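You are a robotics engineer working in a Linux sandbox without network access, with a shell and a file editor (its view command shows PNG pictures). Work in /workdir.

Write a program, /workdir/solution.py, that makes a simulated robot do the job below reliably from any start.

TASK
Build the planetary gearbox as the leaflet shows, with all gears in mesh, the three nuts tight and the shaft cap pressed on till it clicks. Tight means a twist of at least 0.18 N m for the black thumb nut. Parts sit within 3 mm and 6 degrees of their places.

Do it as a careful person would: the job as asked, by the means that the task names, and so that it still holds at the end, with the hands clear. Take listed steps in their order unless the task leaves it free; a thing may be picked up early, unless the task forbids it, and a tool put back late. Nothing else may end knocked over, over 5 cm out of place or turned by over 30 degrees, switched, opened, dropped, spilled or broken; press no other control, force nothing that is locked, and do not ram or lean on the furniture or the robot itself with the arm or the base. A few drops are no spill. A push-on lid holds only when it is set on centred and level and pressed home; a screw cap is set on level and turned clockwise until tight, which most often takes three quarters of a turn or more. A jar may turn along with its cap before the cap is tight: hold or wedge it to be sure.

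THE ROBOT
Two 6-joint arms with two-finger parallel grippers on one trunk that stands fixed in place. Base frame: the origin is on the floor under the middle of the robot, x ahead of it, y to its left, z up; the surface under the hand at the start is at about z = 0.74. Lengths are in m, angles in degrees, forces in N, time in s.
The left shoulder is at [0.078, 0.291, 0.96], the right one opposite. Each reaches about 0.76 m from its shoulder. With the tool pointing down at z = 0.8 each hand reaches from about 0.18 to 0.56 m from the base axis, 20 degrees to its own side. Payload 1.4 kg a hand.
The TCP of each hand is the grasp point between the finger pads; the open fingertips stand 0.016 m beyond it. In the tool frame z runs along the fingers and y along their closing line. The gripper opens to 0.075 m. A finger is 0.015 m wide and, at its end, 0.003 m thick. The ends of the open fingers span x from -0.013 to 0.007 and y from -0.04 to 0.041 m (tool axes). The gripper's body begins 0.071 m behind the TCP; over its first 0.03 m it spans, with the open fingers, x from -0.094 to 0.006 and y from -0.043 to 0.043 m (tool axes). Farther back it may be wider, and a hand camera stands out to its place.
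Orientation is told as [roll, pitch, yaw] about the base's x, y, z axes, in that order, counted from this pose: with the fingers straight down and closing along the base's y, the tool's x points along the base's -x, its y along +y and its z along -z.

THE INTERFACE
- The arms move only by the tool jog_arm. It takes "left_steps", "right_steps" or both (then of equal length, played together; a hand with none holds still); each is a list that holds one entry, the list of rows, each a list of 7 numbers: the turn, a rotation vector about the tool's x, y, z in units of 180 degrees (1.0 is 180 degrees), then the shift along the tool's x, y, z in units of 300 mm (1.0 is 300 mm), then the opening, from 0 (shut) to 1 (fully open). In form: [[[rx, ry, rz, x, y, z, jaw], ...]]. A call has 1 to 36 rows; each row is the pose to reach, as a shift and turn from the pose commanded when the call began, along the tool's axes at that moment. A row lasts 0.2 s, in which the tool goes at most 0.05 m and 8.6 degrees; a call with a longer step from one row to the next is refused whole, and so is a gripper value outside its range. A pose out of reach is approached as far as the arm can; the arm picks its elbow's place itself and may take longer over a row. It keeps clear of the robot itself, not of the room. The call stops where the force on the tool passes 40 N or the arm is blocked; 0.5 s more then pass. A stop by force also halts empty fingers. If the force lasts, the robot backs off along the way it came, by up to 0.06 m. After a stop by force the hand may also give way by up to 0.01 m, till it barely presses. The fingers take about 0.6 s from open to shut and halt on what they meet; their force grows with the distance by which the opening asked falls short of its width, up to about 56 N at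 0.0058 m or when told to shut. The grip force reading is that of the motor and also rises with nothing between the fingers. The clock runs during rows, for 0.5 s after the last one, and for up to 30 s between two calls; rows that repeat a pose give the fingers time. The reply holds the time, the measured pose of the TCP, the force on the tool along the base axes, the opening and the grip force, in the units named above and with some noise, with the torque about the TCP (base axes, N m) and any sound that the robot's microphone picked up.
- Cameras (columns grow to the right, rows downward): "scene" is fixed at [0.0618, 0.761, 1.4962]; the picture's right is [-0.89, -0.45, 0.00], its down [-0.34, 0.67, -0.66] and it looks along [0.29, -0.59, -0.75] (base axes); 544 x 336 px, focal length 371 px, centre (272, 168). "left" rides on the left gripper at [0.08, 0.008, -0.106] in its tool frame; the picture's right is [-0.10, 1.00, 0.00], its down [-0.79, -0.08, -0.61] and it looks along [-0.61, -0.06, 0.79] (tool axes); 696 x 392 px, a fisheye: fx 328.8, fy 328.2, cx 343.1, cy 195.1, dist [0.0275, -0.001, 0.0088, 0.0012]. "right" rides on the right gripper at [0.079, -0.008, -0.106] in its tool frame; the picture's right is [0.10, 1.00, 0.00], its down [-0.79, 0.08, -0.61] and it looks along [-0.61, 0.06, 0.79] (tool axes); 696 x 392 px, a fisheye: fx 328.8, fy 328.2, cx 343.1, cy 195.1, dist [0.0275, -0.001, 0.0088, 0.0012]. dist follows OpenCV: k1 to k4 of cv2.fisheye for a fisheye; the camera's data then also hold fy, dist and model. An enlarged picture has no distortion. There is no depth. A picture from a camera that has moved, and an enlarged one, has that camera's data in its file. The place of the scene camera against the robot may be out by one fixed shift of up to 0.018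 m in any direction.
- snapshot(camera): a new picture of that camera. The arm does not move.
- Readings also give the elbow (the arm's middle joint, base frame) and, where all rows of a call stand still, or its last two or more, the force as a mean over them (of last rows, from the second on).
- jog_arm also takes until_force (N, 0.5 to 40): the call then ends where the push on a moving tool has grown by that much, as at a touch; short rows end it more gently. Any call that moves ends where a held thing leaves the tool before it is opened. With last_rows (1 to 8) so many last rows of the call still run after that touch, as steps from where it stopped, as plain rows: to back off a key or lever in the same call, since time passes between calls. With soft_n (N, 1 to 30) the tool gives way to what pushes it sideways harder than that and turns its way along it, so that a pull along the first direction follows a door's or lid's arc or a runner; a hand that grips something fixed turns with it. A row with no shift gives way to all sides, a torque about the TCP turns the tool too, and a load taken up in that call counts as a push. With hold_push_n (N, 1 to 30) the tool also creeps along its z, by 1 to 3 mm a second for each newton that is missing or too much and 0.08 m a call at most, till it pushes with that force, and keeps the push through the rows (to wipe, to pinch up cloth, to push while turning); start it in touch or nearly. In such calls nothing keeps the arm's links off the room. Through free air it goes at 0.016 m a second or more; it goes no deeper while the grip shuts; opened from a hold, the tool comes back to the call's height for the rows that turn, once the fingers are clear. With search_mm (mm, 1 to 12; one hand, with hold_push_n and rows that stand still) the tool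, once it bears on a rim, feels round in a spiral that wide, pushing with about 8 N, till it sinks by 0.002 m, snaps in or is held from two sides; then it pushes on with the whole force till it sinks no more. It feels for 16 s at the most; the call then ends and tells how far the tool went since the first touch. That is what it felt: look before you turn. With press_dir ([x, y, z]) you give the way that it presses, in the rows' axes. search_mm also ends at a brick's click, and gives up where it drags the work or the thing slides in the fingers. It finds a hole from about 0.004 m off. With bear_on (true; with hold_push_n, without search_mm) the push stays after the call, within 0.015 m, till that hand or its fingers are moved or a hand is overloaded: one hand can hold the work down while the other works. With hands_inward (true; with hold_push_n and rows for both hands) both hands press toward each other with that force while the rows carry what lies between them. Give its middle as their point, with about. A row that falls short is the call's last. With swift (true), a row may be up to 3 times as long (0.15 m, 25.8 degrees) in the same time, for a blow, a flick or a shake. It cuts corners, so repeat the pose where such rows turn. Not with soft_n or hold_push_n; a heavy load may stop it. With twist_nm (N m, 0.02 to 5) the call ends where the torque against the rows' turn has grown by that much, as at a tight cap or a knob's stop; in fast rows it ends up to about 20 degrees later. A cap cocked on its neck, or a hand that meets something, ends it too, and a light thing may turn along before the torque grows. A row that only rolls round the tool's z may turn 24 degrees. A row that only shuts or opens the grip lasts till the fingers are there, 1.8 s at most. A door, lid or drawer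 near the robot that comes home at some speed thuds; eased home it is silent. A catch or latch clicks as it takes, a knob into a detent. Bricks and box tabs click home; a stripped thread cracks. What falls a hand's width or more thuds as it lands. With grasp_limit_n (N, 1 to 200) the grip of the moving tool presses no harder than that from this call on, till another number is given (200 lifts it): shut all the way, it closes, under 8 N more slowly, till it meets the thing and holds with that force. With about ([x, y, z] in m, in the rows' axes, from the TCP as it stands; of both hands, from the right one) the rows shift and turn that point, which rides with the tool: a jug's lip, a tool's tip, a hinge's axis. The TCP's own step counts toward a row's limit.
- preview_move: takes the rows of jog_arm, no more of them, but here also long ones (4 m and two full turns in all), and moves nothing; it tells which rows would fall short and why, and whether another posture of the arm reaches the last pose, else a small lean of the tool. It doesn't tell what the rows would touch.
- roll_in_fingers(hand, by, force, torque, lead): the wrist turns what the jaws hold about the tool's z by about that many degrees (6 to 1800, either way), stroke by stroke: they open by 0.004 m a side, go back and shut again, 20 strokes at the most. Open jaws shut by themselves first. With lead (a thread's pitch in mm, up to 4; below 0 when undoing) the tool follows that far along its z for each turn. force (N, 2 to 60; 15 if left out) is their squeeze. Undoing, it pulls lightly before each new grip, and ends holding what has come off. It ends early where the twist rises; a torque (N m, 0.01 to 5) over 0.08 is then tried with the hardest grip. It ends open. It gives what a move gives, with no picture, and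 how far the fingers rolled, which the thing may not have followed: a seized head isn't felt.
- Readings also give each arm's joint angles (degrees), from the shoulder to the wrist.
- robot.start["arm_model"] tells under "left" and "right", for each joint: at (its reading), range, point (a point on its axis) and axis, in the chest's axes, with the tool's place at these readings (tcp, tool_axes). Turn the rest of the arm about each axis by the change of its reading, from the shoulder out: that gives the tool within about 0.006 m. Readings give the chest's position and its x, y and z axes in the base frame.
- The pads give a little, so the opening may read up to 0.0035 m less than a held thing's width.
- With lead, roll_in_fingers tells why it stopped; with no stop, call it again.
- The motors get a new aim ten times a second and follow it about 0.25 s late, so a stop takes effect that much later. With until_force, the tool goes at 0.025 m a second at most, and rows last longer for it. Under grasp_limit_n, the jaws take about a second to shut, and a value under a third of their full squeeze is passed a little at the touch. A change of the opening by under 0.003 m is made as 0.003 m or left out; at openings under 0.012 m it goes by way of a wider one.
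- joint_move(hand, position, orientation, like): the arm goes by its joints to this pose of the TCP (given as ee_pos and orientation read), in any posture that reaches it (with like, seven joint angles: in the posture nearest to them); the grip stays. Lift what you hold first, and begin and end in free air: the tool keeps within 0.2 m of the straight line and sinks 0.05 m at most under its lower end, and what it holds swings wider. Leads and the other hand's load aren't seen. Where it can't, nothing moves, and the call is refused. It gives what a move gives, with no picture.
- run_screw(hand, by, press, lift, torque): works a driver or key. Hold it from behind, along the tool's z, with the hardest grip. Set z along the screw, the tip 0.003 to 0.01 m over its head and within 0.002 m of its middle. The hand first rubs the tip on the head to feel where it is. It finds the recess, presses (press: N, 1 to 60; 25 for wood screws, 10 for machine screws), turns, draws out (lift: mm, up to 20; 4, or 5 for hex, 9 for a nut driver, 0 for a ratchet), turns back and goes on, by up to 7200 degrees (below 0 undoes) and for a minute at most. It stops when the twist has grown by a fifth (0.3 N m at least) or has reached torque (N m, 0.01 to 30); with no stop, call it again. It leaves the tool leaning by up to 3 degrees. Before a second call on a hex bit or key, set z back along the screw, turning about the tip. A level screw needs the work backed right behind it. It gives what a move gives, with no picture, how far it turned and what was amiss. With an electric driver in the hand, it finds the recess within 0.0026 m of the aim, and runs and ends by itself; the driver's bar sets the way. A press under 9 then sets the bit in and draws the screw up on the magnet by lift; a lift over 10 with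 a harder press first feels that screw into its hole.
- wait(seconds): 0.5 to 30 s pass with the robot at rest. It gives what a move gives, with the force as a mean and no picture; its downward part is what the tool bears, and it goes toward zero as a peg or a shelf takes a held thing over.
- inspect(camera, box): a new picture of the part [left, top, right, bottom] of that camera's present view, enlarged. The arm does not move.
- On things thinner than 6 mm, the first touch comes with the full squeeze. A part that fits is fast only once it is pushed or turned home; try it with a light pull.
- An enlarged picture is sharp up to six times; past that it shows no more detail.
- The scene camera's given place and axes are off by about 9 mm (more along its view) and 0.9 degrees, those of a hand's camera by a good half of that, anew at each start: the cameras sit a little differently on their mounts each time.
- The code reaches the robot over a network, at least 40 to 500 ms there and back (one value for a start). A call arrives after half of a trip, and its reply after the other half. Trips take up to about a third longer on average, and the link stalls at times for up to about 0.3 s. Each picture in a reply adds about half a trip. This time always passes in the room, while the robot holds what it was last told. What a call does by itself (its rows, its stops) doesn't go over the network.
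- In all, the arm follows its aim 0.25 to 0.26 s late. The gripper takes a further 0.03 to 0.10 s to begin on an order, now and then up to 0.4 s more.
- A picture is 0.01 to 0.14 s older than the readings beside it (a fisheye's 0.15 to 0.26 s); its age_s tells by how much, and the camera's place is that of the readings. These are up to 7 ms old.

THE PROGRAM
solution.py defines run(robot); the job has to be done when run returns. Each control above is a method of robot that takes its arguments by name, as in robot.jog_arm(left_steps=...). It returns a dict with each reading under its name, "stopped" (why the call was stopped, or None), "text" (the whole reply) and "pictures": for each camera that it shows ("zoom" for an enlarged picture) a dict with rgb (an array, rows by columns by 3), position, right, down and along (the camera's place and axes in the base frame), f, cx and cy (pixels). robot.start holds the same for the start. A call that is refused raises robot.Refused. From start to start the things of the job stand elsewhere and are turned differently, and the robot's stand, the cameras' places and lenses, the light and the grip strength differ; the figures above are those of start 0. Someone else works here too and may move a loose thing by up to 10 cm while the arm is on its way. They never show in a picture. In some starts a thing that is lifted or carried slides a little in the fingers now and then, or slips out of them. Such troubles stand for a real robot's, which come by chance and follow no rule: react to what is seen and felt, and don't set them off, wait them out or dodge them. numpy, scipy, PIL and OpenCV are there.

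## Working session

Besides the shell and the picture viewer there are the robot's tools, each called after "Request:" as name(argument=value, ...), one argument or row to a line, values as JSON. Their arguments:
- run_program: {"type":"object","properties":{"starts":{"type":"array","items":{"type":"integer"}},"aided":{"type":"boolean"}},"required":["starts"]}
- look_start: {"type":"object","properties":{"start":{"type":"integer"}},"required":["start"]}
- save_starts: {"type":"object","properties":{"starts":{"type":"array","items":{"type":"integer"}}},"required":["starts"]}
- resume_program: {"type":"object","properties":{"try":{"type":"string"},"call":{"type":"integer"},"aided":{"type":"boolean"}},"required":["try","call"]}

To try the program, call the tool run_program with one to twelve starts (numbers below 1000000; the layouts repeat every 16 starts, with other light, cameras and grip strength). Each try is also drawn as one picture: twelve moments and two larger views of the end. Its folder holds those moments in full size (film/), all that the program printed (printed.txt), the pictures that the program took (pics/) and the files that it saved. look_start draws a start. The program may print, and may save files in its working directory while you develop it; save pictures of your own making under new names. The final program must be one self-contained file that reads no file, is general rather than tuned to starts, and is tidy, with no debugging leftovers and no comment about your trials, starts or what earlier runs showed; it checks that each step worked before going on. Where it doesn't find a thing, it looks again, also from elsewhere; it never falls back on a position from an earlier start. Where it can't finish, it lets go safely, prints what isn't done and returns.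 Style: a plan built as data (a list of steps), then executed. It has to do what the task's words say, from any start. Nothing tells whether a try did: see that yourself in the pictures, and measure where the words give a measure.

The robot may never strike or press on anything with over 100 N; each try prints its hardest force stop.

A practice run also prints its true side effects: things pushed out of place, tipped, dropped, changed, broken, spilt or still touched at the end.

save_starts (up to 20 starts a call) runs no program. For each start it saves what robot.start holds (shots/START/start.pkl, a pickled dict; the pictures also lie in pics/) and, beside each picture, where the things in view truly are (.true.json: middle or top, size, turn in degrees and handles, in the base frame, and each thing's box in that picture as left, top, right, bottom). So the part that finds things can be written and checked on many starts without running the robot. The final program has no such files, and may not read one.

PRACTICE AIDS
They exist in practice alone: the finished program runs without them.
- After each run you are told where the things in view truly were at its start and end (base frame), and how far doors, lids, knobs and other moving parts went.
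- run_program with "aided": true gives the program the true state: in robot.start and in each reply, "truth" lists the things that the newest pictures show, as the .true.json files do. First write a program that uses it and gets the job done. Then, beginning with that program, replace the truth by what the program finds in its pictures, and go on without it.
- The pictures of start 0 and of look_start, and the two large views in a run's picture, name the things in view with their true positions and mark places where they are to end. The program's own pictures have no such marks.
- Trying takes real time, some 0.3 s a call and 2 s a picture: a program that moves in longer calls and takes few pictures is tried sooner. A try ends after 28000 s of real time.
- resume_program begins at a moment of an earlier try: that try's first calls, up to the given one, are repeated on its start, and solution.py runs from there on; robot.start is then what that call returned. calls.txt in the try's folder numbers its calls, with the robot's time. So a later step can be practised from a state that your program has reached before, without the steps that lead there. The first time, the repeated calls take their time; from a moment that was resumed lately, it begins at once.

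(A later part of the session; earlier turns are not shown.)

```bash
cd /workdir; cat src/d_*.py src/e_*.py src/f_*.py
```

```text
# ------------------------------------------------------------------ fitting shapes to pictures


class View:
    """A picture without distortion, and the camera's pose when it was taken."""

    def __init__(self, rgb, f, cx, cy, camera):
        self.rgb = np.asarray(rgb, np.float32)
        self.f, self.centre, self.camera = f, np.array([cx, cy]), camera
        grey = self.rgb.mean(2, keepdims=True)
        scale = 1 / max(np.percentile(grey, 85), 40)
        self.signal = cv2.GaussianBlur(np.dstack([grey, self.rgb - grey]) * scale, (0, 0), 1.0)
        self.fields = {}

    def project(self, points):
        p = apply(inverse(self.camera), points)
        return self.f * p[..., :2] / np.maximum(p[..., 2:], 1) + self.centre

    def ray(self, pixel):
        return self.camera[:3, :3] @ np.r_[(np.asarray(pixel) - self.centre) / self.f, 1]

    def on_level(self, pixel, z):
        ray, eye = self.ray(pixel), self.camera[:3, 3]
        return eye + ray * (z - eye[2]) / ray[2]

    def inside(self, pixels, margin=4):
        return ((pixels > margin) & (pixels < np.array(self.rgb.shape[1::-1]) - 1 - margin)).all(-1)

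    def scale_at(self, point):
        """Pixels to the millimetre."""
        return self.f / apply(inverse(self.camera), point)[2]

    def directions(self, shrink):
        """Edge directions (as doubled angles) of the picture made smaller, fading with weak contrast."""
        if shrink not in self.fields:
            small = cv2.GaussianBlur(self.signal, (0, 0), 0.5 * shrink)[::shrink, ::shrink]
            gx, gy = (cv2.Sobel(small, cv2.CV_32F, *d, scale=1 / 8) for d in ((1, 0), (0, 1)))
            c, s = (gx * gx - gy * gy).sum(2), 2 * (gx * gy).sum(2)
            strength = np.hypot(c, s)
            fade = 1 / (np.sqrt(strength + 1e-9) * (np.sqrt(strength) + 0.03))
            self.fields[shrink] = [cv2.GaussianBlur(a * fade, (0, 0), 0.7) for a in (c, s)]
        return self.fields[shrink]


class Outline:
    """The edges of a posed shape that a view should show, less those that other bodies hide."""

    def __init__(self, view, shape, at, others=()):
        eye = view.camera[:3, 3]
        rows = shape.edges(apply(inverse(at), eye))
        world = apply(at, rows[:, :3])
        keep = view.inside(view.project(world))
        for other, other_at in others:
            k = np.flatnonzero(keep)
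            keep[k] = ~other.hides(apply(inverse(other_at), world[k]), apply(inverse(other_at), eye))
        self.view, rows = view, rows[keep]
        self.points, self.along, self.away, self.tone = rows[:, :3], rows[:, 3:6], rows[:, 6:9], rows[:, 10]
        self.weight = np.where(rows[:, 9] > 0, 1.0, 0.35)
        self.place(at)

    def place(self, at):
        self.pixels = self.view.project(apply(at, self.points))
        along, away = (self.view.project(apply(at, self.points + 0.05 * d)) - self.pixels for d in (self.along, self.away))
        self.normals = np.c_[along[:, 1], -along[:, 0]] / (norm(along)[:, None] + 1e-9)
        self.normals *= np.where((away * self.normals).sum(1) < 0, -1, 1)[:, None]

    def slopes(self, at):
        """How far each edge moves across itself, in pixels, for each unit of a nudge of the pose."""
        columns = [self.view.project(apply(nudged(at, 0.01 * e), self.points)) - self.pixels for e in np.eye(6)]
        return np.stack([(c * self.normals).sum(1) for c in columns], 1) / 0.01

    def agreement(self, padded, shrink, span):
        """How well the edges' directions agree with the picture's for every shift of up to span cells."""
        cells = np.round(np.clip(self.pixels, 0, np.array(self.view.rgb.shape[1::-1]) - 1 - shrink) / shrink).astype(int)
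        low, size = cells.min(0), np.ptp(cells, axis=0) + 1
        nx, ny = self.normals.T
        total = 0
        for field, value in zip(padded, (nx * nx - ny * ny, 2 * nx * ny)):
            stencil = np.zeros(size[::-1], np.float32)
            np.add.at(stencil, tuple((cells - low).T[::-1]), value * self.weight / self.weight.sum())
            window = field[low[1] + 1:low[1] + size[1] + 2 * span + 1, low[0] + 1:low[0] + size[0] + 2 * span + 1]
            total = total + cv2.matchTemplate(window, stencil, cv2.TM_CCORR)
        return total

    def peaks(self, reach):
        """Edges of the picture within reach across each edge of the shape: their offsets and strengths."""
        s = np.arange(-reach - 2, reach + 3, dtype=np.float32)
        at = self.pixels[:, None] + s[None, :, None] * self.normals[:, None]
        side = self.normals[:, None, ::-1] * [1.5, -1.5]
        strip = sum(cv2.remap(self.view.signal, (at + k * side).astype(np.float32), None, cv2.INTER_LINEAR,
                              borderMode=cv2.BORDER_REPLICATE) for k in (-1, 0, 1)) / 3
        change = (strip[:, 2:] - strip[:, :-2]) / 2
        g = norm(change)
        a, b, c = g[:, :-2], g[:, 1:-1], g[:, 2:]
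        offset = s[2:-2] + 0.5 * (a - c) / np.minimum(a - 2 * b + c, -1e-9)
        peak = (b >= a) & (b > c)
        strength = np.where(peak, b * b / (b * b + 0.015 ** 2) * (b / b.max(1, keepdims=True).clip(1e-6)) ** 0.5, 0)
        wrong_way = change[:, 1:-1, 0] * self.tone[:, None] > 0
        return np.where(peak, offset, 0), np.where(wrong_way, 0.15 * strength, strength)


class Fit:
    """A pose found in a view, its spread (covariance of a nudge), and the share of edges that agree."""

    def __init__(self, at, spread, score, count):
        self.at, self.spread, self.score, self.count = at, spread, score, count


def spread_of(shift, turn):
    return np.diag(np.r_[np.broadcast_to(shift, 3), np.broadcast_to(turn, 3)].astype(float) ** 2)


def match(offsets, strengths, width):
    """For each edge the offset that it is drawn to, and how sure that is."""
    likely = strengths * np.exp(-0.5 * (offsets / width) ** 2)
    best = likely.argmax(1)[:, None]
    top = np.take_along_axis(likely, best, 1)[:, 0]
    return np.take_along_axis(offsets, best, 1)[:, 0], top * top / (likely.sum(1) + 0.1)


def refine(view, shape, at, prior, spread, others=(), reach=1.5):
    """Pulls a shape's edges onto the picture's from within reach (mm), weighed against a prior pose."""
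    firm = np.linalg.inv(spread)
    scale = view.scale_at(at[:3, 3])
    for width in np.geomspace(max(reach * scale, 2.0), max(0.12 * scale, 0.9), 5):
        outline = Outline(view, shape, at, others)
        count = len(outline.points)
        if count < 20:
            return Fit(prior, spread, 0.0, count)
        for _ in range(3):
            offsets, strengths = outline.peaks(int(2.5 * width + 2))
            offset, sure = match(offsets, strengths, width)
            own_axes = np.kron(np.eye(2), at[:3, :3].T @ prior[:3, :3])
            slopes = outline.slopes(at) @ own_axes
            weight = sure * outline.weight / (0.1 * scale + 0.3) ** 2 * min(0.25, 60 / count)
            information = slopes.T @ (slopes * weight[:, None]) + firm
            step = np.linalg.solve(information, slopes.T @ (weight * offset) - firm @ difference(at, prior))
            at = nudged(at, own_axes @ step)
            outline.place(at)
    near = (strengths * (np.abs(offsets) < max(1.5, 0.25 * scale))).max(1)
    return Fit(at, np.linalg.inv(information), (near * outline.weight).sum() / outline.weight.sum(), count)


def search(view, shape, at, reach, yaws=(0,), others=(), keep=3, depth=0.0):
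    """The likeliest poses among shifts across (reach) and along (depth) the line of sight and turns about the axis."""
    scale = view.scale_at(at[:3, 3])
    shrink = max(1, int(round(scale * np.clip(shape.radius / 30, 0.45, 1.3))))
    span = int(np.ceil(reach * scale / shrink))
    padded = [np.pad(a, span + 1) for a in view.directions(shrink)]
    ray = at[:3, 3] - view.camera[:3, 3]
    step = 1.5 * shrink / scale / shape.radius
    count = int(depth / norm(ray) / step + 0.5)
    found = []
    for yaw in yaws:
        outline = Outline(view, shape, at @ upright((0, 0, 0), yaw), others)
        for farther in step * np.arange(-count, count + 1) if len(outline.points) >= 20 else ():
            trial = shifted(at @ upright((0, 0, 0), yaw), farther * ray)
            outline.place(trial)
            total = outline.agreement(padded, shrink, span)
            tops = np.argwhere(total == cv2.dilate(total, np.ones((7, 7))))
            for y, x in sorted(tops, key=lambda t: -total[tuple(t)])[:keep]:
                across = np.array([x - span, y - span]) * shrink / scale
                found.append((total[y, x], yaw, across, shifted(trial, view.camera[:3, :2] @ across * (1 + farther))))
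    chosen = []
    for _, yaw, across, trial in sorted(found, key=lambda f: -f[0]):
        if len(chosen) < keep and not any(norm(across - a) < 3 and abs(wrap(yaw - y, shape.period or 360)) < 9
                                          for y, a, _ in chosen):
            chosen.append((yaw, across, trial))
    return [trial for _, _, trial in chosen]


def best_fit(view, shape, expected, spread, others=(), most=30.0):
    """The best fit within the spread of an expected pose, searching where that is wide."""
    across, ray = expected[:3, :3].T @ view.camera[:3, :2], apply(inverse(expected), view.camera[:3, 3])
    depth = 2 * np.sqrt(ray @ spread[:3, :3] @ ray) / norm(ray)
    reach = min(3 * np.sqrt(np.linalg.eigvalsh(across.T @ spread[:3, :3] @ across).max()), most)
    turn, step = min(3 * np.sqrt(spread[5, 5]), shape.period / 2), min(7.5, 150 / shape.radius)
    yaws = step * np.arange(-int(turn / step), int(turn / step) + 1)
    starts = [expected] if reach < 10 and turn < 20 else []
    if reach > 2.5 or len(yaws) > 1:
        starts += search(view, shape, expected, reach, yaws, others, 2, depth)
    firm = np.linalg.inv(spread)

    def merit(fit):
        step = difference(fit.at, expected)
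        return fit.score - 0.006 * step @ firm @ step

    fits = [refine(view, shape, at, expected, spread, others, 1.2 + shape.radius * reach / 1200) for at in starts]
    return max(fits, key=merit, default=Fit(expected, spread, 0.0, 0))
# ------------------------------------------------------------------ the hand (tool frame, mm)

JAW = 75.0


class Block:
    """A convex solid."""

    def __init__(self, corners):
        self.corners = np.array(list(corners), float)
        self.planes = np.unique(ConvexHull(self.corners).equations.round(4), axis=0)

    def crossing(self, p, direction, margin):
        """The t at which the lines p + t * direction enter and leave this solid, grown by a margin."""
        rate = direction @ self.planes[:, :3].T
        rate = np.where(np.abs(rate) < 1e-9, 1e-9, rate)
        t = (margin - self.planes[:, 3] - p @ self.planes[:, :3].T) / rate
        return np.where(rate < 0, t, -np.inf).max(1), np.where(rate > 0, t, np.inf).min(1)

    def hides(self, p, eye):
        enter, leave = self.crossing(p, eye - p, 0.8)
        return (leave > np.maximum(enter, 0)) & (enter < 1)


def box(xs, ys, zs):
    return Block(itertools.product(xs, ys, zs))


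FINGER_LEVELS = [(16, 5, -5, 2.2), (0, 7, -21, 4.7), (-30, 8, -53, 15.5), (-47, 8, -90, 23), (-56, 8, -94, 27)]
FINGER = [Block((x, y, z) for z, front, back, thickness in pair for x in (front, back) for y in (0, thickness))
          for pair in zip(FINGER_LEVELS, FINGER_LEVELS[1:])]
PALM = box((-96, 8), (-64, 64), (-105, -55))
CAMERA_AND_WRIST = [box((66, 106), (-26, 26), (-140, -95)), box((-80, 66), (-34, 34), (-200, -105))]


def hand_blocks(tool, gap):
    """The blocks of the fingers and the palm, each with its pose."""
    sides = [tool @ pose((0, sign * gap / 2, 0), np.diag([1, sign, 1])) for sign in (1, -1)]
    return [(block, side) for side in sides for block in FINGER] + [(PALM, tool)]


def headroom(tool, gap, points, margin):
    """By how much the hand has to stay above a pose if it is to come straight down clear of the points."""
    points = points[norm(points[:, :2] - tool[:2, 3]) < 190]
    need = 0.0
    for block, at in hand_blocks(tool, gap) + [(block, tool) for block in CAMERA_AND_WRIST]:
        corners = apply(at, block.corners)
        near = ((points > corners.min(0) - 2 * margin).all(1) & (points[:, :2] < corners.max(0)[:2] + 2 * margin).all(1))
        if near.any():
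            enter, leave = block.crossing(apply(inverse(at), points[near]), -at[2, :3], margin)
            need = max(need, leave[leave > enter].max(initial=0))
    return need


def lowest_point(tool, gap):
    blocks = hand_blocks(tool, gap) + [(block, shifted(tool, -15 * UP)) for block in CAMERA_AND_WRIST]
    return min(apply(at, block.corners)[:, 2].min() for block, at in blocks)


class Fingertips:
    """The outline of the open fingers' ends as the hand's own camera sees it; it is fitted like a shape."""
    radius = 40.0
    LINES = [((7, 6.7, -10), (7, 4.5, 0), (0, 1, 0)), ((7, 4.5, 0), (7, 1.9, 13), (0, 1, 0)),  # from, to, direction away
             ((4.5, 2.0, 16), (4.5, 0, 15.7), (-1, 0, 1)), ((3.5, 0, 15.7), (-5, 0, 15.7), (0, -1, 0)),
             ((-5.5, 0, 15.4), (-19.5, 0, 0.5), (0, -1, 0))]

    def __init__(self, gap):
        rows = []
        for sign, (a, b, away) in itertools.product((1, -1), np.array(self.LINES)):
            a, b, away = np.array([a + (0, gap / 2, 0), b + (0, gap / 2, 0), away]) * (1, sign, 1)
            rows += [[*(a + t * (b - a)), *((b - a) / norm(b - a)), *away, 1, -1] for t in np.linspace(0.1, 0.9, 16)]
        self.rows = np.array(rows)
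        self.period = 360

    def edges(self, eye):
        return self.rows


def attitude(yaw, tilt, bank=0.0):
    """The tool's axes with the fingers down, turned by yaw, their tips swung ahead by tilt and aside by bank."""
    return Rotation.from_euler("xyz", [bank, -tilt, yaw], degrees=True).as_matrix() @ np.diag([-1.0, 1.0, -1.0])


def angles_of(tool):
    bank, pitch, yaw = Rotation.from_matrix(tool[:3, :3] @ np.diag([-1.0, 1.0, -1.0])).as_euler("xyz", degrees=True)
    return np.array([yaw, -pitch, bank])
# ------------------------------------------------------------------ what is believed of the arms and the parts


class Trouble(Exception):
    """A step didn't go as meant."""


class Belief:
    """One Gaussian over all the small corrections: the arms' errors and the places of the parts."""

    def __init__(self):
        self.mean, self.spread = np.zeros(0), np.zeros((0, 0))

    def add(self, sigmas):
        slot = np.arange(len(sigmas)) + len(self.mean)
        self.mean = np.r_[self.mean, np.zeros(len(sigmas))]
        self.spread = block_diag(self.spread, np.diag(np.square(sigmas)))
        return slot

    def renew(self, slot, sigmas, kept=0.0):
        """Forgets all but a share of what was known of some corrections."""
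        self.mean[slot] *= kept
        self.spread[slot] *= kept
        self.spread[:, slot] *= kept
        self.loosen(slot, np.sqrt(1 - kept ** 2) * np.asarray(sigmas))

    def loosen(self, slot, sigmas):
        self.spread[slot, slot] += np.square(sigmas)

    def derive(self, slot, slopes, sigmas):
        """Makes some corrections stand for a linear function of all of them, and then some."""
        change = np.eye(len(self.mean))
        change[slot] = slopes
        self.mean[slot], self.spread = 0, change @ self.spread @ change.T
        self.loosen(slot, sigmas)

    def slopes(self, seen, slots):
        """How the pose that the function seen returns is nudged by each correction."""
        now, slopes = seen(), np.zeros((6, len(self.mean)))
        for k in set(slots):
            self.mean[k] += 1e-3
            slopes[:, k] = difference(seen(), now) / 1e-3
            self.mean[k] -= 1e-3
        return slopes

    def absorb(self, slopes, before, step, after):
        """Takes in that a pose, expected with the spread before, lay a step away with the spread after."""
        gain = self.spread @ slopes.T @ np.linalg.inv(before)
        self.mean += gain @ step
        self.spread -= gain @ (before - after) @ gain.T
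        self.spread = (self.spread + self.spread.T) / 2


class Body:
    """A part, at a pose that is told from what it rests on: the room, another part or a hand."""

    def __init__(self, belief, kind):
        self.belief, self.kind, self.shape = belief, kind, SHAPES[kind]
        self.slot = belief.add(np.zeros(6))
        self.parent, self.anchor = None, pose()
        self.met, self.seat, self.wound = False, None, 0.0  # whether it was ever seen, where it sits, degrees screwed on

    def attach(self, parent, at, sigmas):
        self.parent, self.anchor = parent, inverse(parent.at()) @ at if parent else at
        self.belief.renew(self.slot, sigmas)

    def gripped(self, arm, centre, sigmas):
        """Passes into a hand, whose fingers push a point of the part into the middle between them."""
        slopes = self.belief.slopes(lambda: inverse(arm.at()) @ self.at(), [*arm.slots(), *self.slots()])
        held = inverse(arm.at()) @ self.at()
        closing = held[1, :3]
        slopes[:3] -= np.outer(closing, closing @ slopes[:3])
        self.parent, self.anchor = arm, shifted(held, (0, -apply(held, centre)[1], 0))
        self.belief.derive(self.slot, slopes, sigmas)

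    def local(self):
        return nudged(self.anchor, self.belief.mean[self.slot])

    def at(self):
        return self.parent.at() @ self.local() if self.parent else self.local()

    def slots(self):
        return [*self.slot, *(self.parent.slots() if self.parent else ())]


# ------------------------------------------------------------------ the arms

UPPER_ARM, FOREARM, WRIST, ELBOW_OFFSET = 264.0, 252.3, 73.9, 13.75
TOOL_FROM_WRIST = np.array([44.0, 0.0, 166.4])
ARM_ERRORS = [8, 8, 5, 1, 1, 0.5, 0.3, 0.6, 0.6, 2.5, 1.5, 3, 1.5, 1.5]  # footing, joint zeros, sag of the wrist
MOUNT_ERRORS = [4.5, 4.5, 7, 0.5, 0.5, 0.5]
JOINT_PLAY = [0.08, 0.04, 0.05, 0.08, 0.08, 0.1]
ELBOW_STEP = 8.0  # degrees a row
PICTURE_AGE = 0.3  # s


def unit(degrees, a, b):
    return np.cos(np.radians(degrees)) * a + np.sin(np.radians(degrees)) * b


def arccos(value):
    return np.degrees(np.arccos(np.clip(value, -1, 1)))


def arctan(y, x):
    return np.degrees(np.arctan2(y, x))


def camera_of(picture):
    axes = Rotation.from_matrix(np.c_[picture["right"], picture["down"], picture["along"]])
    return pose(1000 * np.asarray(picture["position"]), axes.as_matrix())


class Arm:
    """An arm that is told true poses; it commands the readings that its learnt errors call for."""

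    def __init__(self, robot, side, belief):
        self.robot, self.side, self.belief = robot, side, belief
        self.sign = 1 if side == "left" else -1
        self.shoulder = 1000 * np.array(robot.start["chest position"]) + (60, 300 * self.sign, 0)
        self.errors, self.mount_error, self.play = (belief.add(s) for s in (ARM_ERRORS, MOUNT_ERRORS, JOINT_PLAY))
        self.heard = []
        self.read(robot.wait(seconds=0.5))
        self.lens = robot.snapshot(camera=side)["pictures"][side]
        self.mount = inverse(self.reading) @ camera_of(self.lens)
        self.command, self.opening = self.reading, JAW
        self.load, self.grip, self.adrift = None, None, False

    def read(self, reply):
        bank, pitch, yaw = reply[self.side + "_orientation"]
        self.reading = pose(1000 * np.array(reply[self.side + "_ee_pos"]), attitude(yaw, -pitch, bank))
        self.gap = 1000 * reply[self.side + "_finger_gap"]
        self.force = np.array(reply[self.side + "_contact_force"])
        self.torque = np.array(reply[self.side + "_wrist_torque"])
        self.heard += [line for line in reply["text"].splitlines() if line.startswith("heard")]

    def posture(self, tool):
        """The bend of elbow and wrist and the roll for a reading of the tool, and each joint's point and axis."""
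        x, _, z = tool[:3, :3].T
        wrist = apply(tool, -TOOL_FROM_WRIST)
        out = (wrist - self.shoulder) * (1, 1, 0)
        out /= norm(out)
        across = np.array([-out[1], out[0], 0])
        pitch = arctan(z @ out, z[2]) % 360
        shoulder, knuckle = self.shoulder + 20 * out, wrist - WRIST * unit(pitch, UP, out)
        span = knuckle - shoulder
        bend = arccos((span @ span - UPPER_ARM ** 2 - FOREARM ** 2) / (2 * UPPER_ARM * FOREARM))
        rise = arctan(span @ out, span[2]) - arccos((UPPER_ARM ** 2 + span @ span - FOREARM ** 2) / (2 * UPPER_ARM * norm(span)))
        swing = unit(pitch + 90, UP, out)
        roll = arctan(x @ np.cross(z, swing), x @ swing)
        axes = [(self.shoulder, UP), (shoulder, across), (shoulder + UPPER_ARM * unit(rise, UP, out), across),
                (knuckle, across), (wrist, swing), (wrist, z)]
        return (bend, pitch - rise - bend - ELBOW_OFFSET, roll), axes

    def true(self, reading):
        """Where the tool really is at a reading."""
        errors = self.belief.mean[self.errors]
        _, axes = self.posture(reading)
        weight_at = apply(reading, (-44, 0, -96))
        sag = [errors[12 + k] * np.cross(weight_at - point, -0.009 * UP) @ axis for k, (point, axis) in enumerate(axes[3:5])]
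        turns = errors[6:12] + self.belief.mean[self.play] + [0, 0, 0, *sag, 0]
        for (point, axis), turn in zip(axes[::-1], turns[::-1]):
            reading = turned(reading, axis * turn, point)
        return shifted(turned(reading, errors[3:6], self.shoulder), errors[:3])

    def reading_for(self, tool, rounds=3):
        reading = tool
        for _ in range(rounds):
            reading = reading @ inverse(self.true(reading)) @ tool
        return reading

    def ease(self, tool):
        """Degrees to spare before a joint's limit at a true pose; below zero it is out of reach."""
        reading = self.reading_for(tool, 1)
        (bend, pitch, roll), _ = self.posture(reading)
        if reading[0, 3] < 170:
            return -90.0
        return min(bend - 14, 148 - bend, 86 - abs(pitch), 115 - abs(roll))

    def at(self):
        return self.true(self.reading)

    def slots(self):
        return [*self.errors, *self.play]

    def camera(self):
        return self.at() @ nudged(self.mount, self.belief.mean[self.mount_error])

    def bearing(self, point):
        return arctan(*(point - self.shoulder)[1::-1])

    def aim(self):
        """The true pose that was last asked for."""
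        return self.true(self.command)

    def take_bearings(self, share=0.5):
        """In free air: makes up for a share of the arm's lag, or for all of it if a stop has left the command unknown."""
        lag = difference(self.reading, self.command)
        self.command, self.adrift = nudged(self.command, lag if self.adrift or norm(lag) > 14 else share * lag), False

    def holds(self, width):
        return width - 3.5 < self.gap < width + 1

    def follow(self, path, rest=1, **options):
        """Goes through true poses and openings of the fingers, one a row, and returns the last reply."""
        start, reading, aims = self.reading, self.command, []
        for entry in [*path, *path[-1:] * rest]:
            if np.isscalar(entry):
                self.opening = float(np.clip(entry, 0, JAW))
            else:
                reading = self.reading_for(entry)
            aims.append((reading, self.opening))
        while aims:
            steps = [(difference(reading, self.command), opening) for reading, opening in aims[:36]]
            count = next((k for k, (step, _) in enumerate(steps) if norm(step[3:]) > 168), len(steps))
            rows = [[*step[3:] / 180, *step[:3] / 300, opening / JAW] for step, opening in steps[:count]]
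            reply = self.robot.jog_arm(**{self.side + "_steps": [rows]}, **options)
            self.read(reply)
            self.command, aims = (self.reading, []) if reply["stopped"] else (aims[count - 1][0], aims[count:])
            self.adrift |= bool(reply["stopped"])
        self.belief.renew(self.play, JOINT_PLAY, 0.85 * np.exp(-norm(difference(self.reading, start)) / 100))
        if self.load and self.opening == 0 and self.gap < self.grip.width - 4:
            raise Trouble(f"the {self.load.kind} has slipped from the fingers")
        return reply

    def line(self, start, end, stride, swing):
        """Poses from start to end, at most a stride (mm) and a swing (degrees) apart."""
        a, b = angles_of(start), angles_of(end)
        for angles, tool in ((a, start), (b, end)):
            angles[0] = self.bearing(tool[:3, 3]) + wrap(angles[0] - self.bearing(tool[:3, 3]))

        def between(share):
            return pose(start[:3, 3] + share * (end[:3, 3] - start[:3, 3]), attitude(*(a + share * (b - a))))

        shares = np.linspace(0, 1, 9)
        bends = np.diff([self.posture(between(share))[0][0] for share in shares])
        rows = np.maximum(max(norm(end[:3, 3] - start[:3, 3]) / stride, norm(b - a) / swing) / 8, np.abs(bends) / ELBOW_STEP)
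        ends = np.linspace(0, rows.sum(), int(rows.sum()) + 2)[1:]
        return [between(share) for share in np.interp(ends, np.r_[0, rows.cumsum()], shares)]

    def move(self, *stations, stride=30.0, swing=7.0, dwell=1, **options):
        """Goes in straight lines through some poses, dwelling at each for some rows."""
        path, here = [], self.aim()
        for station in stations:
            if norm(difference(station, here)) > 0.5 or (station is stations[-1] and not path):
                path += [*path[-1:] * dwell, *self.line(here, station, stride, swing)]
                here = station
        return self.follow(path, **options)

    def set_opening(self, opening):
        self.follow([opening], rest=0)

    def pixels(self, points):
        """Where points show in the fisheye's picture."""
        seen = apply(inverse(self.camera()), points)
        aside = norm(seen[..., :2]) + 1e-9
        angle = np.arctan2(aside, seen[..., 2])
        angle = angle * np.polyval([*self.lens["dist"][::-1], 1], angle ** 2)
        return (angle / aside)[..., None] * seen[..., :2] * (self.lens["f"], self.lens["fy"]) + (self.lens["cx"], self.lens["cy"])

    def picture(self, control, name, **options):
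        """A picture that was exposed with the arm at rest."""
        for _ in range(3):
            time.sleep(PICTURE_AGE)
            picture = control(camera=self.side, **options)["pictures"][name]
            before, self.reading = self.reading, camera_of(picture) @ inverse(self.mount)
            dlog("     crept", difference(self.reading, before))
            if norm(difference(self.reading, before)) < 1.5:
                break
        return picture

    def overview(self):
        return self.picture(self.robot.snapshot, self.side)["rgb"]

    def look(self, point, radius):
        """An enlarged picture of the ball round a point, or of the nearest that the camera sees."""
        size = np.array(self.lens["rgb"].shape[1::-1])
        half = np.clip(self.lens["f"] * np.arctan2(radius, norm(point - self.camera()[:3, 3])), 58, size[1] / 2)
        middle = np.clip(self.pixels(point), half, size - half)
        zoom = self.picture(self.robot.inspect, "zoom", box=[int(v) for v in (*(middle - half), *(middle + half))])
        return View(zoom["rgb"], zoom["f"], zoom["cx"], zoom["cy"], self.camera())
```

```bash
cd /workdir; cat src/g_*.py src/h_*.py src/i_*.py
```

```text
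# ------------------------------------------------------------------ spotting things in wide pictures

TABLE = 740.0
HUES = {"red": (-25, 12), "orange": (9, 31), "yellow": (33, 66), "blue": (180, 225)}
CELL = 1.5
GROUND = np.stack(np.meshgrid(np.arange(170, 860, CELL), np.arange(-620, 760, CELL), [TABLE + 10], indexing="ij"), -1)[:, :, 0]


def disc(radius):
    return cv2.getStructuringElement(cv2.MORPH_ELLIPSE, (2 * int(radius) + 1,) * 2)


def outlines(mask):
    return cv2.findContours(mask, cv2.RETR_EXTERNAL, cv2.CHAIN_APPROX_SIMPLE)[0]


def colour_masks(rgb, scale, valid=Ellipsis):
    """Which pixels have each of the kit's colours; scale is in pixels to the millimetre."""
    rgb = np.asarray(rgb, np.float32)
    hue, saturation, value = cv2.split(cv2.cvtColor(rgb, cv2.COLOR_RGB2HSV))
    palest = rgb.min(2)
    small = cv2.resize(palest, None, fx=0.25 / scale, fy=0.25 / scale, interpolation=cv2.INTER_AREA)
    backdrop = cv2.resize(cv2.medianBlur(small.astype(np.uint8), 15), palest.shape[::-1])
    level = np.percentile(value[valid], 80)
    masks = {name: (wrap(hue - (low + high) / 2) ** 2 < (high - low) ** 2 / 4) & (value > 0.25 * level)
             & (saturation > (0.45 if name == "blue" else 0.68)) for name, (low, high) in HUES.items()}
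    masks["white"] = (palest > 1.2 * backdrop + 3) & (saturation < 0.42) & (value > 0.7 * level)
    masks["black"] = (value < 0.38 * level) & (saturation < 0.6)
    return masks


def has_its_colour(view, shape, at):
    """Whether a view shows the colour of a shape just inside its edges."""
    outline = Outline(view, shape, at)
    columns, rows = np.clip(view.project(apply(at, outline.points - outline.away)), 0, np.array(view.rgb.shape[1::-1]) - 1).astype(int).T
    hue, saturation, value = cv2.cvtColor(np.median(view.rgb[rows, columns], axis=0)[None, None], cv2.COLOR_RGB2HSV).ravel()
    value /= np.percentile(view.rgb.max(2), 80)
    dlog("colour", shape.colour, "%.0f %.2f %.2f" % (hue, saturation, value))
    if shape.colour in HUES:
        low, high = HUES[shape.colour]
        return saturation > 0.35 and abs(wrap(hue - (low + high) / 2)) < (high - low) / 2 + 8
    return value < 0.6 if shape.colour == "black" else value > 0.6 and saturation < 0.47


class Overview:
    """A fisheye picture laid out on the table, as if seen from straight above."""

    def __init__(self, arm):
        wide = arm.overview()
        pixels = arm.pixels(GROUND).astype(np.float32)
        self.camera = arm.camera()
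        self.rgb = cv2.remap(wide, pixels, None, cv2.INTER_LINEAR, borderMode=cv2.BORDER_REPLICATE)
        coarse, eye = GROUND[::4, ::4], self.camera[:3, 3]
        hidden = np.any([block.hides(apply(inverse(at), coarse.reshape(-1, 3)), apply(inverse(at), eye))
                         for block, at in hand_blocks(arm.at(), arm.gap)], 0).reshape(coarse.shape[:2])
        hidden = cv2.resize(cv2.dilate(hidden.astype(np.uint8), disc(2)), GROUND.shape[1::-1]) > 0
        self.valid = (~hidden & (norm(GROUND - eye) < 620) & (pixels > 2).all(2) & (pixels < np.array(wide.shape[1::-1]) - 3).all(2)
                      & (norm(pixels - (arm.lens["cx"], arm.lens["cy"])) < 0.5 * wide.shape[1]))

    def plan(self):
        """The same as a view from very far above."""
        height, (row, column) = 1e4, np.array(GROUND.shape[:2]) // 2
        return View(self.rgb, height / CELL, column, row, pose(GROUND[row, column] + height * UP, [[0, 1, 0], [1, 0, 0], [0, 0, -1]]))

    def spots(self):
        """Patches in the kit's colours on plain ground: colour, width (mm) and place in the camera's frame."""
        masks = colour_masks(self.rgb, 1 / CELL, self.valid)
        coloured = cv2.dilate(np.any(list(masks.values()), 0).astype(np.uint8), disc(1)) > 0
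        found = []
        for colour, mask in masks.items():
            mask = cv2.morphologyEx((mask & self.valid).astype(np.uint8), cv2.MORPH_CLOSE, disc(4 if colour == "black" else 2))
            cv2.drawContours(mask, outlines(mask), -1, 1, cv2.FILLED)
            for outline in outlines(cv2.morphologyEx(mask, cv2.MORPH_OPEN, disc(5 if colour == "black" else 1))):
                (column, row), radius = cv2.minEnclosingCircle(outline)
                fill = cv2.contourArea(cv2.convexHull(outline)) / (np.pi * radius ** 2)
                if not 9 < 2 * radius * CELL < 220 or fill < (0.3 if colour in HUES or radius * CELL > 18 else 0.45):
                    continue
                rim = np.clip(polar(radius + 4, np.arange(0, 360, 6)) + (row, column), 0, np.array(mask.shape) - 1)
                rim = tuple(rim.astype(int).T)
                if self.valid[rim].mean() > 0.5 and (radius * CELL > 55 or coloured[rim][self.valid[rim]].mean() < 0.3):
                    found.append((colour, 2 * radius * CELL, apply(inverse(self.camera), GROUND[int(row), int(column)])))
        return found
# ------------------------------------------------------------------ finding the parts and keeping track of them

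TRAY_FIT, GOOD_FIT, SURE_FIT = 0.4, 0.5, 0.67
SAFE = TABLE + 150
SIZE_ERROR = 0.12
UNKNOWN_PLACE = [8, 8, 2.5, 0.2, 0.2, 60]  # sigmas of shift and turn
PUSHED = [8, 8, 0.5, 0.1, 0.1, 10]
HOME_SPOTS = {"left": (400, 400), "right": (400, -200)}
SEARCH_SPOTS = [(440, 110), (540, -180), (520, 420), (370, -280), (360, 480), (260, 420), (260, 140), (260, -100), (260, -330),
                (380, -50), (640, -220), (580, 200), (360, 270), (480, -420), (600, -30), (460, 600)]
CALIBRATION_VIEWS = [(-70, 0, -10), (-30, 15, 15), (30, -15, 15), (70, 0, -10)]  # turn, bank, least tilt


class Scene:
    """The two arms, the parts that have been found, and those that are still missing."""

    def __init__(self, robot, kinds):
        self.belief = Belief()
        self.left, self.right = self.arms = [Arm(robot, side, self.belief) for side in ("left", "right")]
        self.bodies, self.missing = [], [Body(self.belief, kind) for kind in kinds]
        self.base = next(body for body in self.missing if body.kind == "base")
        self.sizes = {kind: self.belief.add([SIZE_ERROR])[0] for kind in SHAPES}
        self.trays, self.snags, self.working = [], [], None

    def things(self, but=None):
        """All that may be in a hand's way."""
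        return [thing for thing in (*self.bodies, *self.trays, *self.snags) if thing is not but]

    def use(self, arm):
        """Gets the other arm out of the way."""
        if arm is not self.working:
            self.park(self.right if arm is self.left else self.left)
            self.working = arm
        return arm

    def park(self, arm):
        self.travel(arm, pose((270, 440 * arm.sign, TABLE + 225), attitude(30 * arm.sign, 0)))

    def travel(self, arm, end, level=SAFE, **options):
        """Goes up to a safe level, across, and down to a pose."""
        ends = [shifted(tool, UP * max(level - tool[2, 3], 0)) for tool in (arm.at(), end)]
        if arm.move(*ends, end, stride=30 if arm.load else 42, **options)["stopped"]:
            raise Trouble("the arm was stopped on its way")
        arm.take_bearings()

    def vantage(self, arm, point, distance, turn=0.0, bank=0.0, least_tilt=-10):
        """A pose at a safe height from which the camera sees a point clear of the fingers."""
        for tilt, farther in itertools.product(range(least_tilt, 50, 5), (0, 40, 80)):
            axes = attitude(arm.bearing(point) + turn, tilt, bank)
            tool = pose(point - axes @ ((distance + farther) * np.array([-0.33, 0, 0.944]) + arm.mount[:3, 3]), axes)
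            if tool[2, 3] >= SAFE and arm.ease(tool) > 3:
                return tool
        return None

    def in_the_way(self, arm, body):
        """All that may hide a body from an arm's camera."""
        here = body.at()[:2, 3]
        others = [(other.shape, other.at()) for other in (*self.bodies, *self.trays) if other is not body]
        return [(shape, at) for shape, at in others if norm(at[:2, 3] - here) < shape.radius + body.shape.radius + 60] \
            + hand_blocks(arm.at(), arm.gap)

    def apparent(self, arm, body):
        """A body's pose as a camera sees it: one that looks a little too small seems farther off."""
        at = body.at()
        ray = apply(at, UP * body.shape.height / 2) - arm.camera()[:3, 3]
        return shifted(at, ray * self.belief.mean[self.sizes[body.kind]] / body.shape.radius)

    def sight(self, arm, view, body):
        """Fits a body in a view. Returns the fit and a function that takes it into the belief."""
        view.camera, expected = arm.camera(), self.apparent(arm, body)
        slopes = self.belief.slopes(lambda: inverse(arm.camera()) @ self.apparent(arm, body),
                                    [*arm.slots(), *arm.mount_error, *body.slots(), self.sizes[body.kind]])
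        ray = apply(inverse(expected), view.camera[:3, 3])
        before = slopes @ self.belief.spread @ slopes.T + spread_of(0.12, 0.05 + 4 / body.shape.radius)
        before[:3, :3] += np.outer(ray, ray) * (0.07 / body.shape.radius) ** 2
        fit = best_fit(view, body.shape, expected, before, self.in_the_way(arm, body))
        return fit, lambda: self.belief.absorb(slopes, before, difference(fit.at, expected), fit.spread)

    def observe(self, arm, view, body):
        """Whether a body is seen about where it is believed to be; if so, the belief is sharpened."""
        fit, take = self.sight(arm, view, body)
        if fit.score >= GOOD_FIT:
            take()
        return fit.score >= GOOD_FIT

    def track(self, arm, view, body, drift):
        """Like observe, for a body that may have moved by about drift since it was last seen."""
        fit, take = self.sight(arm, view, body)
        if fit.score < SURE_FIT:
            spread = self.belief.spread.copy()
            self.belief.loosen(body.slot, drift)
            moved, take_moved = self.sight(arm, view, body)
            if moved.score > max(fit.score + 0.05, GOOD_FIT):
                fit, take = moved, take_moved
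            else:
                self.belief.spread = spread
        if fit.score >= GOOD_FIT:
            take()
        return fit.score >= GOOD_FIT

    def lose(self, body):
        self.bodies.remove(body)
        self.missing.append(body)

    def view_of(self, arm, body, extra=15):
        return arm.look(apply(body.at(), UP * body.shape.height / 3), max(body.shape.radius, body.shape.height / 2) + extra)

    def visit(self, arm, body, drift, distance=260, turn=0.0):
        """Goes to look at a body. Returns whether it was seen."""
        tool = self.vantage(arm, apply(body.at(), UP * body.shape.height / 3), distance, turn)
        if tool is not None:
            self.travel(self.use(arm), tool, rest=2)
        return tool is not None and self.track(arm, self.view_of(arm, body, 30), body, drift)

    def locate(self, body, drift):
        """Looks for a body about where it should be, from several sides; if that fails, it counts as missing."""
        arms = sorted(self.arms, key=lambda arm: norm(arm.shoulder - body.at()[:3, 3]) - 150 * (arm is self.working))
        if not any(self.visit(arm, body, drift, 240, turn) for arm in arms for turn in (0, 60, -60)):
            self.lose(body)
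        return body in self.bodies

    def find_fingers(self, arm):
        """Learns how the camera sits from where it sees the open fingertips."""
        view = arm.look(apply(arm.at(), (0, 0, 8)), 52)
        slopes = self.belief.slopes(lambda: inverse(arm.camera()) @ arm.at(), arm.mount_error)
        before = slopes @ self.belief.spread @ slopes.T + spread_of((0.5, 0.3, 0.5), 0.8)
        tips = Fingertips(arm.gap)
        fit = max((refine(view, tips, at, arm.at(), before, reach=2.5) for at in search(view, tips, arm.at(), 20, depth=18)),
                  key=lambda fit: fit.score)
        if fit.score >= GOOD_FIT:
            self.belief.absorb(slopes, before, difference(fit.at, arm.at()), fit.spread)

    def find_tray(self, arm, spot):
        """Looks for the rim of a tray round a spot."""
        self.travel(arm, self.vantage(arm, np.r_[spot, TABLE], 400), rest=2)
        tray = Body(self.belief, "tray")
        guesses = [upright((*at[:2, 3], TABLE), yaw_of(at))
                   for at in search(Overview(arm).plan(), tray.shape, upright((*spot, TABLE)), 160, np.arange(-90, 90, 1.5))]
        tray.anchor = guesses[0]
        view, spread = self.view_of(arm, tray, 0), spread_of((4, 4, 0.5), (0.05, 0.05, 0.7))
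        fit = max((refine(view, tray.shape, at, at, spread, self.in_the_way(arm, tray), 3) for at in guesses), key=lambda fit: fit.score)
        dlog("tray", fit.score, fit.at[:3, 3], yaw_of(fit.at), overlay(view, tray.shape, fit.at, (), "0000 tray " + arm.side))
        if fit.score > TRAY_FIT:
            tray.anchor = fit.at
            self.trays.append(tray)

    def calibrate(self, arm, point):
        """Learns an arm's errors by looking at the largest part near a point from all sides."""
        near = [body for body in self.bodies if norm(body.at()[:2, 3] - point) < 230]
        for body in sorted(near, key=lambda body: norm(body.at()[:2, 3] - point) - 5 * body.shape.radius)[:1]:
            for turn, bank, tilt in CALIBRATION_VIEWS:
                tool = self.vantage(arm, body.at()[:3, 3], 290, turn, bank, tilt)
                if tool is not None:
                    self.travel(arm, tool, rest=2)
                    view = self.view_of(arm, body, 60)
                    for other in [body, *sorted(set(near) - {body}, key=lambda other: -other.shape.radius)]:
                        if view.inside(view.project(other.at()[:3, 3]), 50):
                            self.observe(arm, view, other)

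    def discover(self, arm, spot, kinds=SHAPES, turn=0.0):
        """Looks down on a spot of the table and takes in the missing parts round it."""
        spot = np.r_[spot, TABLE]
        tool = self.vantage(arm, spot, 350, turn - 0.7 * arm.bearing(spot), least_tilt=10 if spot[0] > 300 else -5)
        if tool is None:
            return
        self.travel(self.use(arm), tool, rest=2)
        for colour, width, seen in sorted(Overview(arm).spots(), key=lambda found: -found[1]):
            point, eye = apply(arm.camera(), seen), arm.camera()[:3, 3]
            wanted = {body.kind: body for body in self.missing if body.kind in kinds and body.shape.colour == colour
                      and body.shape.radius < width < 2.2 * body.shape.radius + body.shape.height + 8}
            known = "base" not in wanted and any(self.shows_at(body, colour, point, eye) for body in self.bodies)
            if wanted and not known and norm(point - spot) < 240:
                self.identify(arm, point, list(wanted.values()))

    @staticmethod
    def shows_at(body, colour, point, eye):
        """Whether a known body accounts for a patch of colour."""
        ray = (eye - point) / (eye - point)[2]
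        heights = body.at()[2, 3] + np.linspace(0, body.shape.height, 5) - point[2]
        miss = norm((point + np.outer(heights, ray) - body.at()[:3, 3])[:, :2]).min()
        return miss < (0.5 * body.shape.radius + 12 if colour == body.shape.colour else body.shape.radius)

    def identify(self, arm, point, wanted):
        """Looks closer at a patch of colour and takes it for the wanted part that fits it best, if any does."""
        view = arm.look(point, max(body.shape.radius + body.shape.height / 3 for body in wanted) + 25)
        trials = []
        for body in wanted:
            middle = view.on_level(view.project(point), TABLE + 2 + min(body.shape.height / 2, 0.3 * body.shape.radius + 12))
            body.attach(None, upright((*middle[:2], TABLE + 2.5), yaw_of(body.at())), UNKNOWN_PLACE)
            trials.append((*self.sight(arm, view, body), body))
        for fit, _, body in sorted(trials, key=lambda trial: -trial[0].score):
            if (fit.score >= GOOD_FIT + 0.05 and fit.count > 0.55 * len(Outline(view, body.shape, fit.at).points)
                    and has_its_colour(view, body.shape, fit.at)):
                body.attach(None, upright((*fit.at[:2, 3], TABLE + 2.5), yaw_of(fit.at)), [20, 20, 2.5, 0.2, 0.2, 5])
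                if self.observe(arm, view, body):
                    self.missing.remove(body)
                    self.bodies.append(body)
                    body.met = True
                return

    def arm_for(self, point):
        return min(self.arms, key=lambda arm: norm(arm.shoulder[:2] - point[:2]))

    def look_for(self, kinds, turn=0.0):
        """Searches the table for the missing parts of some kinds, first where they were last."""
        lasts = [body.at()[:2, 3] for body in self.missing if body.kind in kinds and body.met]
        for spot in [*lasts, *sorted(SEARCH_SPOTS, key=lambda spot: norm(lasts[0] - spot) if lasts else 0)]:
            if any(body.kind in kinds for body in self.missing):
                self.discover(self.arm_for(spot), spot, kinds, turn)

    def find(self, kind):
        """Makes sure that every part of a kind is known, searching from other sides if need be."""
        for turn in (0, 50, -50):
            self.look_for([kind], turn)
        if any(body.kind == kind for body in self.missing):
            raise Trouble(f"a {kind} isn't to be found")

    def survey(self):
        """Learns both arms' errors and finds the whole kit."""
        for arm in (self.right, self.left):
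            self.use(arm).set_opening(JAW)
            spot = HOME_SPOTS[arm.side]
            self.travel(arm, self.vantage(arm, np.r_[spot, TABLE], 350), rest=2)
            self.find_fingers(arm)
            self.discover(arm, spot, set(SHAPES) - {"base"})
            self.calibrate(arm, spot)
            self.find_tray(arm, spot)
        self.find("base")
        for arm in self.arms:
            self.visit(arm, self.base, PUSHED, 300)
        self.look_for(SHAPES)
# ------------------------------------------------------------------ choosing an arm, a grip and a way to the seat

NIP = np.array([0.5, 0.0, 12.5])
TILTS = (0, 10, 20, 28, 36, 44)
ROUND = range(0, 180, 15)
GRIPS = {  # where in the part, direction of closing, width, height of the fingertips
    "base": [((0, 0), a, 8, 92) for a in ROUND],
    "spacer": [((0, 0), a, 16, 2) for a in ROUND],
    "red carrier": [(polar(21, a), a + 90, 17, 2.5) for a in THIRDS],
    "yellow carrier": [(polar(21, a), a + 90, 17, 21) for a in THIRDS],
    "ring": [(polar(51, a + b), a + b, 6, 13.5) for a in THIRDS for b in (30, 45, 60, 75, 90)],
    "planet": [((0, 0), a, 16, 11.5) for a in ROUND],
    "sun": [((0, 0), a, 18, 23) for a in ROUND],
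    "bridge": [(polar(r, a), a + 90, 18, 1.8) for a in THIRDS for r in (30, 42)],
    "nut": [((0, 0), a, 26, 5) for a in ROUND],
    "crank": [((0, 0), a, 28, 2) for a in range(45, 136, 15)] + [((38, 0), a, 14, 16) for a in ROUND],
    "cap": [((0, 0), a, 19, 3.5) for a in ROUND],
}
OPEN_TO_LEAVE = 8.0
Take = namedtuple("Take", "cost wider higher aside")  # the fingers open less, grip higher and aside as room gets scarce
TAKES = [Take(0, 15, 0, 0), Take(1.5, 9, 0, 0), Take(2.5, 9, 3, 0), Take(3, 9, 2, 3), Take(3, 9, 2, -3)]
Way = namedtuple("Way", "cost body arm grip seat yaw")


class Grip:
    """A way to hold a part: the tool's pose in the part's frame."""

    def __init__(self, xy, closing, width, tips, tilt, wider):
        axes = attitude(closing - 90, tilt)
        depth = ((NIP - FINGER[0].corners) @ axes[2]).max()
        self.hold = pose(np.r_[xy, tips + depth] - axes @ NIP, axes)
        self.width, self.tips, self.tilt, self.opening = width, tips, tilt, width + wider


def grips_of(kind, take):
    return [Grip(xy + polar(take.aside, closing + 90), closing + flip, width, tips + take.higher, tilt, take.wider)
            for tilt in TILTS for xy, closing, width, tips in GRIPS[kind] for flip in (0, 180)]


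class Seat(namedtuple("Seat", "host place yaws entry meshes", defaults=[False])):
    """Where a part is to go: a place in a host's frame, the yaws allowed there, the top of what it slides onto,
    and whether its teeth have to mesh."""

    def at(self, yaw, above=0.0):
        local = upright(self.place + above * UP, yaw)
        return self.host.at() @ local if self.host else local

    def depth(self):
        return self.entry - self.place[2]


class Room:
    """Rates poses of the hand among the things as they stand."""

    def __init__(self, bodies):
        self.points = np.vstack([apply(body.at(), body.shape.skin) for body in bodies])
        self.known = {}

    def rate(self, arm, tool, gap, most):
        """The strain of going down to a pose and the height at which the hand has to stop above it, at most `most`."""
        key = (arm.side, gap, *np.round(tool[:3].ravel(), 1))
            self.known[key] = np.inf, 0.0
            if arm.ease(tool) > 2:
                above = max(headroom(tool, gap, self.points, 2.0), TABLE - lowest_point(tool, gap))
                ease = min(arm.ease(shifted(tool, UP * rise)) for rise in (above, max(SAFE - tool[2, 3], 0)))
                if ease > 2:
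                    self.known[key] = (max(22 - ease, 0) / 10) ** 2, above
        strain, above = self.known[key]
        return (strain + above / 7 if above <= most else np.inf), above

    def landing(self, arm, hold, width, seat):
        """The cost, yaw and height of the best way to let a held part into a seat."""
        rated = [(self.rate(arm, seat.at(yaw) @ hold, width + OPEN_TO_LEAVE, max(seat.depth() - 6, 1.5)), yaw) for yaw in seat.yaws]
        return min((cost + seat.meshes * max(above - 7, 0), yaw, above) for (cost, above), yaw in rated)


def takings(arms, things, candidates, take):
    """The ways to take one of some parts, cheapest first: cost, part, arm and grip."""
    room, found = Room(things), []
    for body, arm in itertools.product(candidates, arms):
        at = body.at()
        for grip in grips_of(body.kind, take) if norm(at[:2, 3] - arm.shoulder[:2]) < 720 else ():
            cost = take.cost + ((grip.tilt - 10) / 12) ** 2 + room.rate(arm, at @ grip.hold, grip.opening, 1.0)[0]
            found += [(cost, body, arm, grip)] if cost < np.inf else []
    return sorted(found, key=lambda taking: taking[0])


def ways_to(seats, arms, things, candidates):
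    """For each seat, the cheapest way to bring one of some parts there; where there is none, its cost is endless."""
    room = Room([thing for thing in things if thing not in candidates])
    ways = [Way(np.inf, None, None, None, seat, None) for seat in seats]
    for take in TAKES:
        for cost, body, arm, grip in takings(arms, things, candidates, take) if any(take.cost < way.cost for way in ways) else ():
            for k, way in enumerate(ways):
                if cost < way.cost:
                    landing, yaw, _ = room.landing(arm, grip.hold, grip.width, way.seat)
                    if cost + landing < way.cost:
                        ways[k] = Way(cost + landing, body, arm, grip, way.seat, yaw)
    return ways
```

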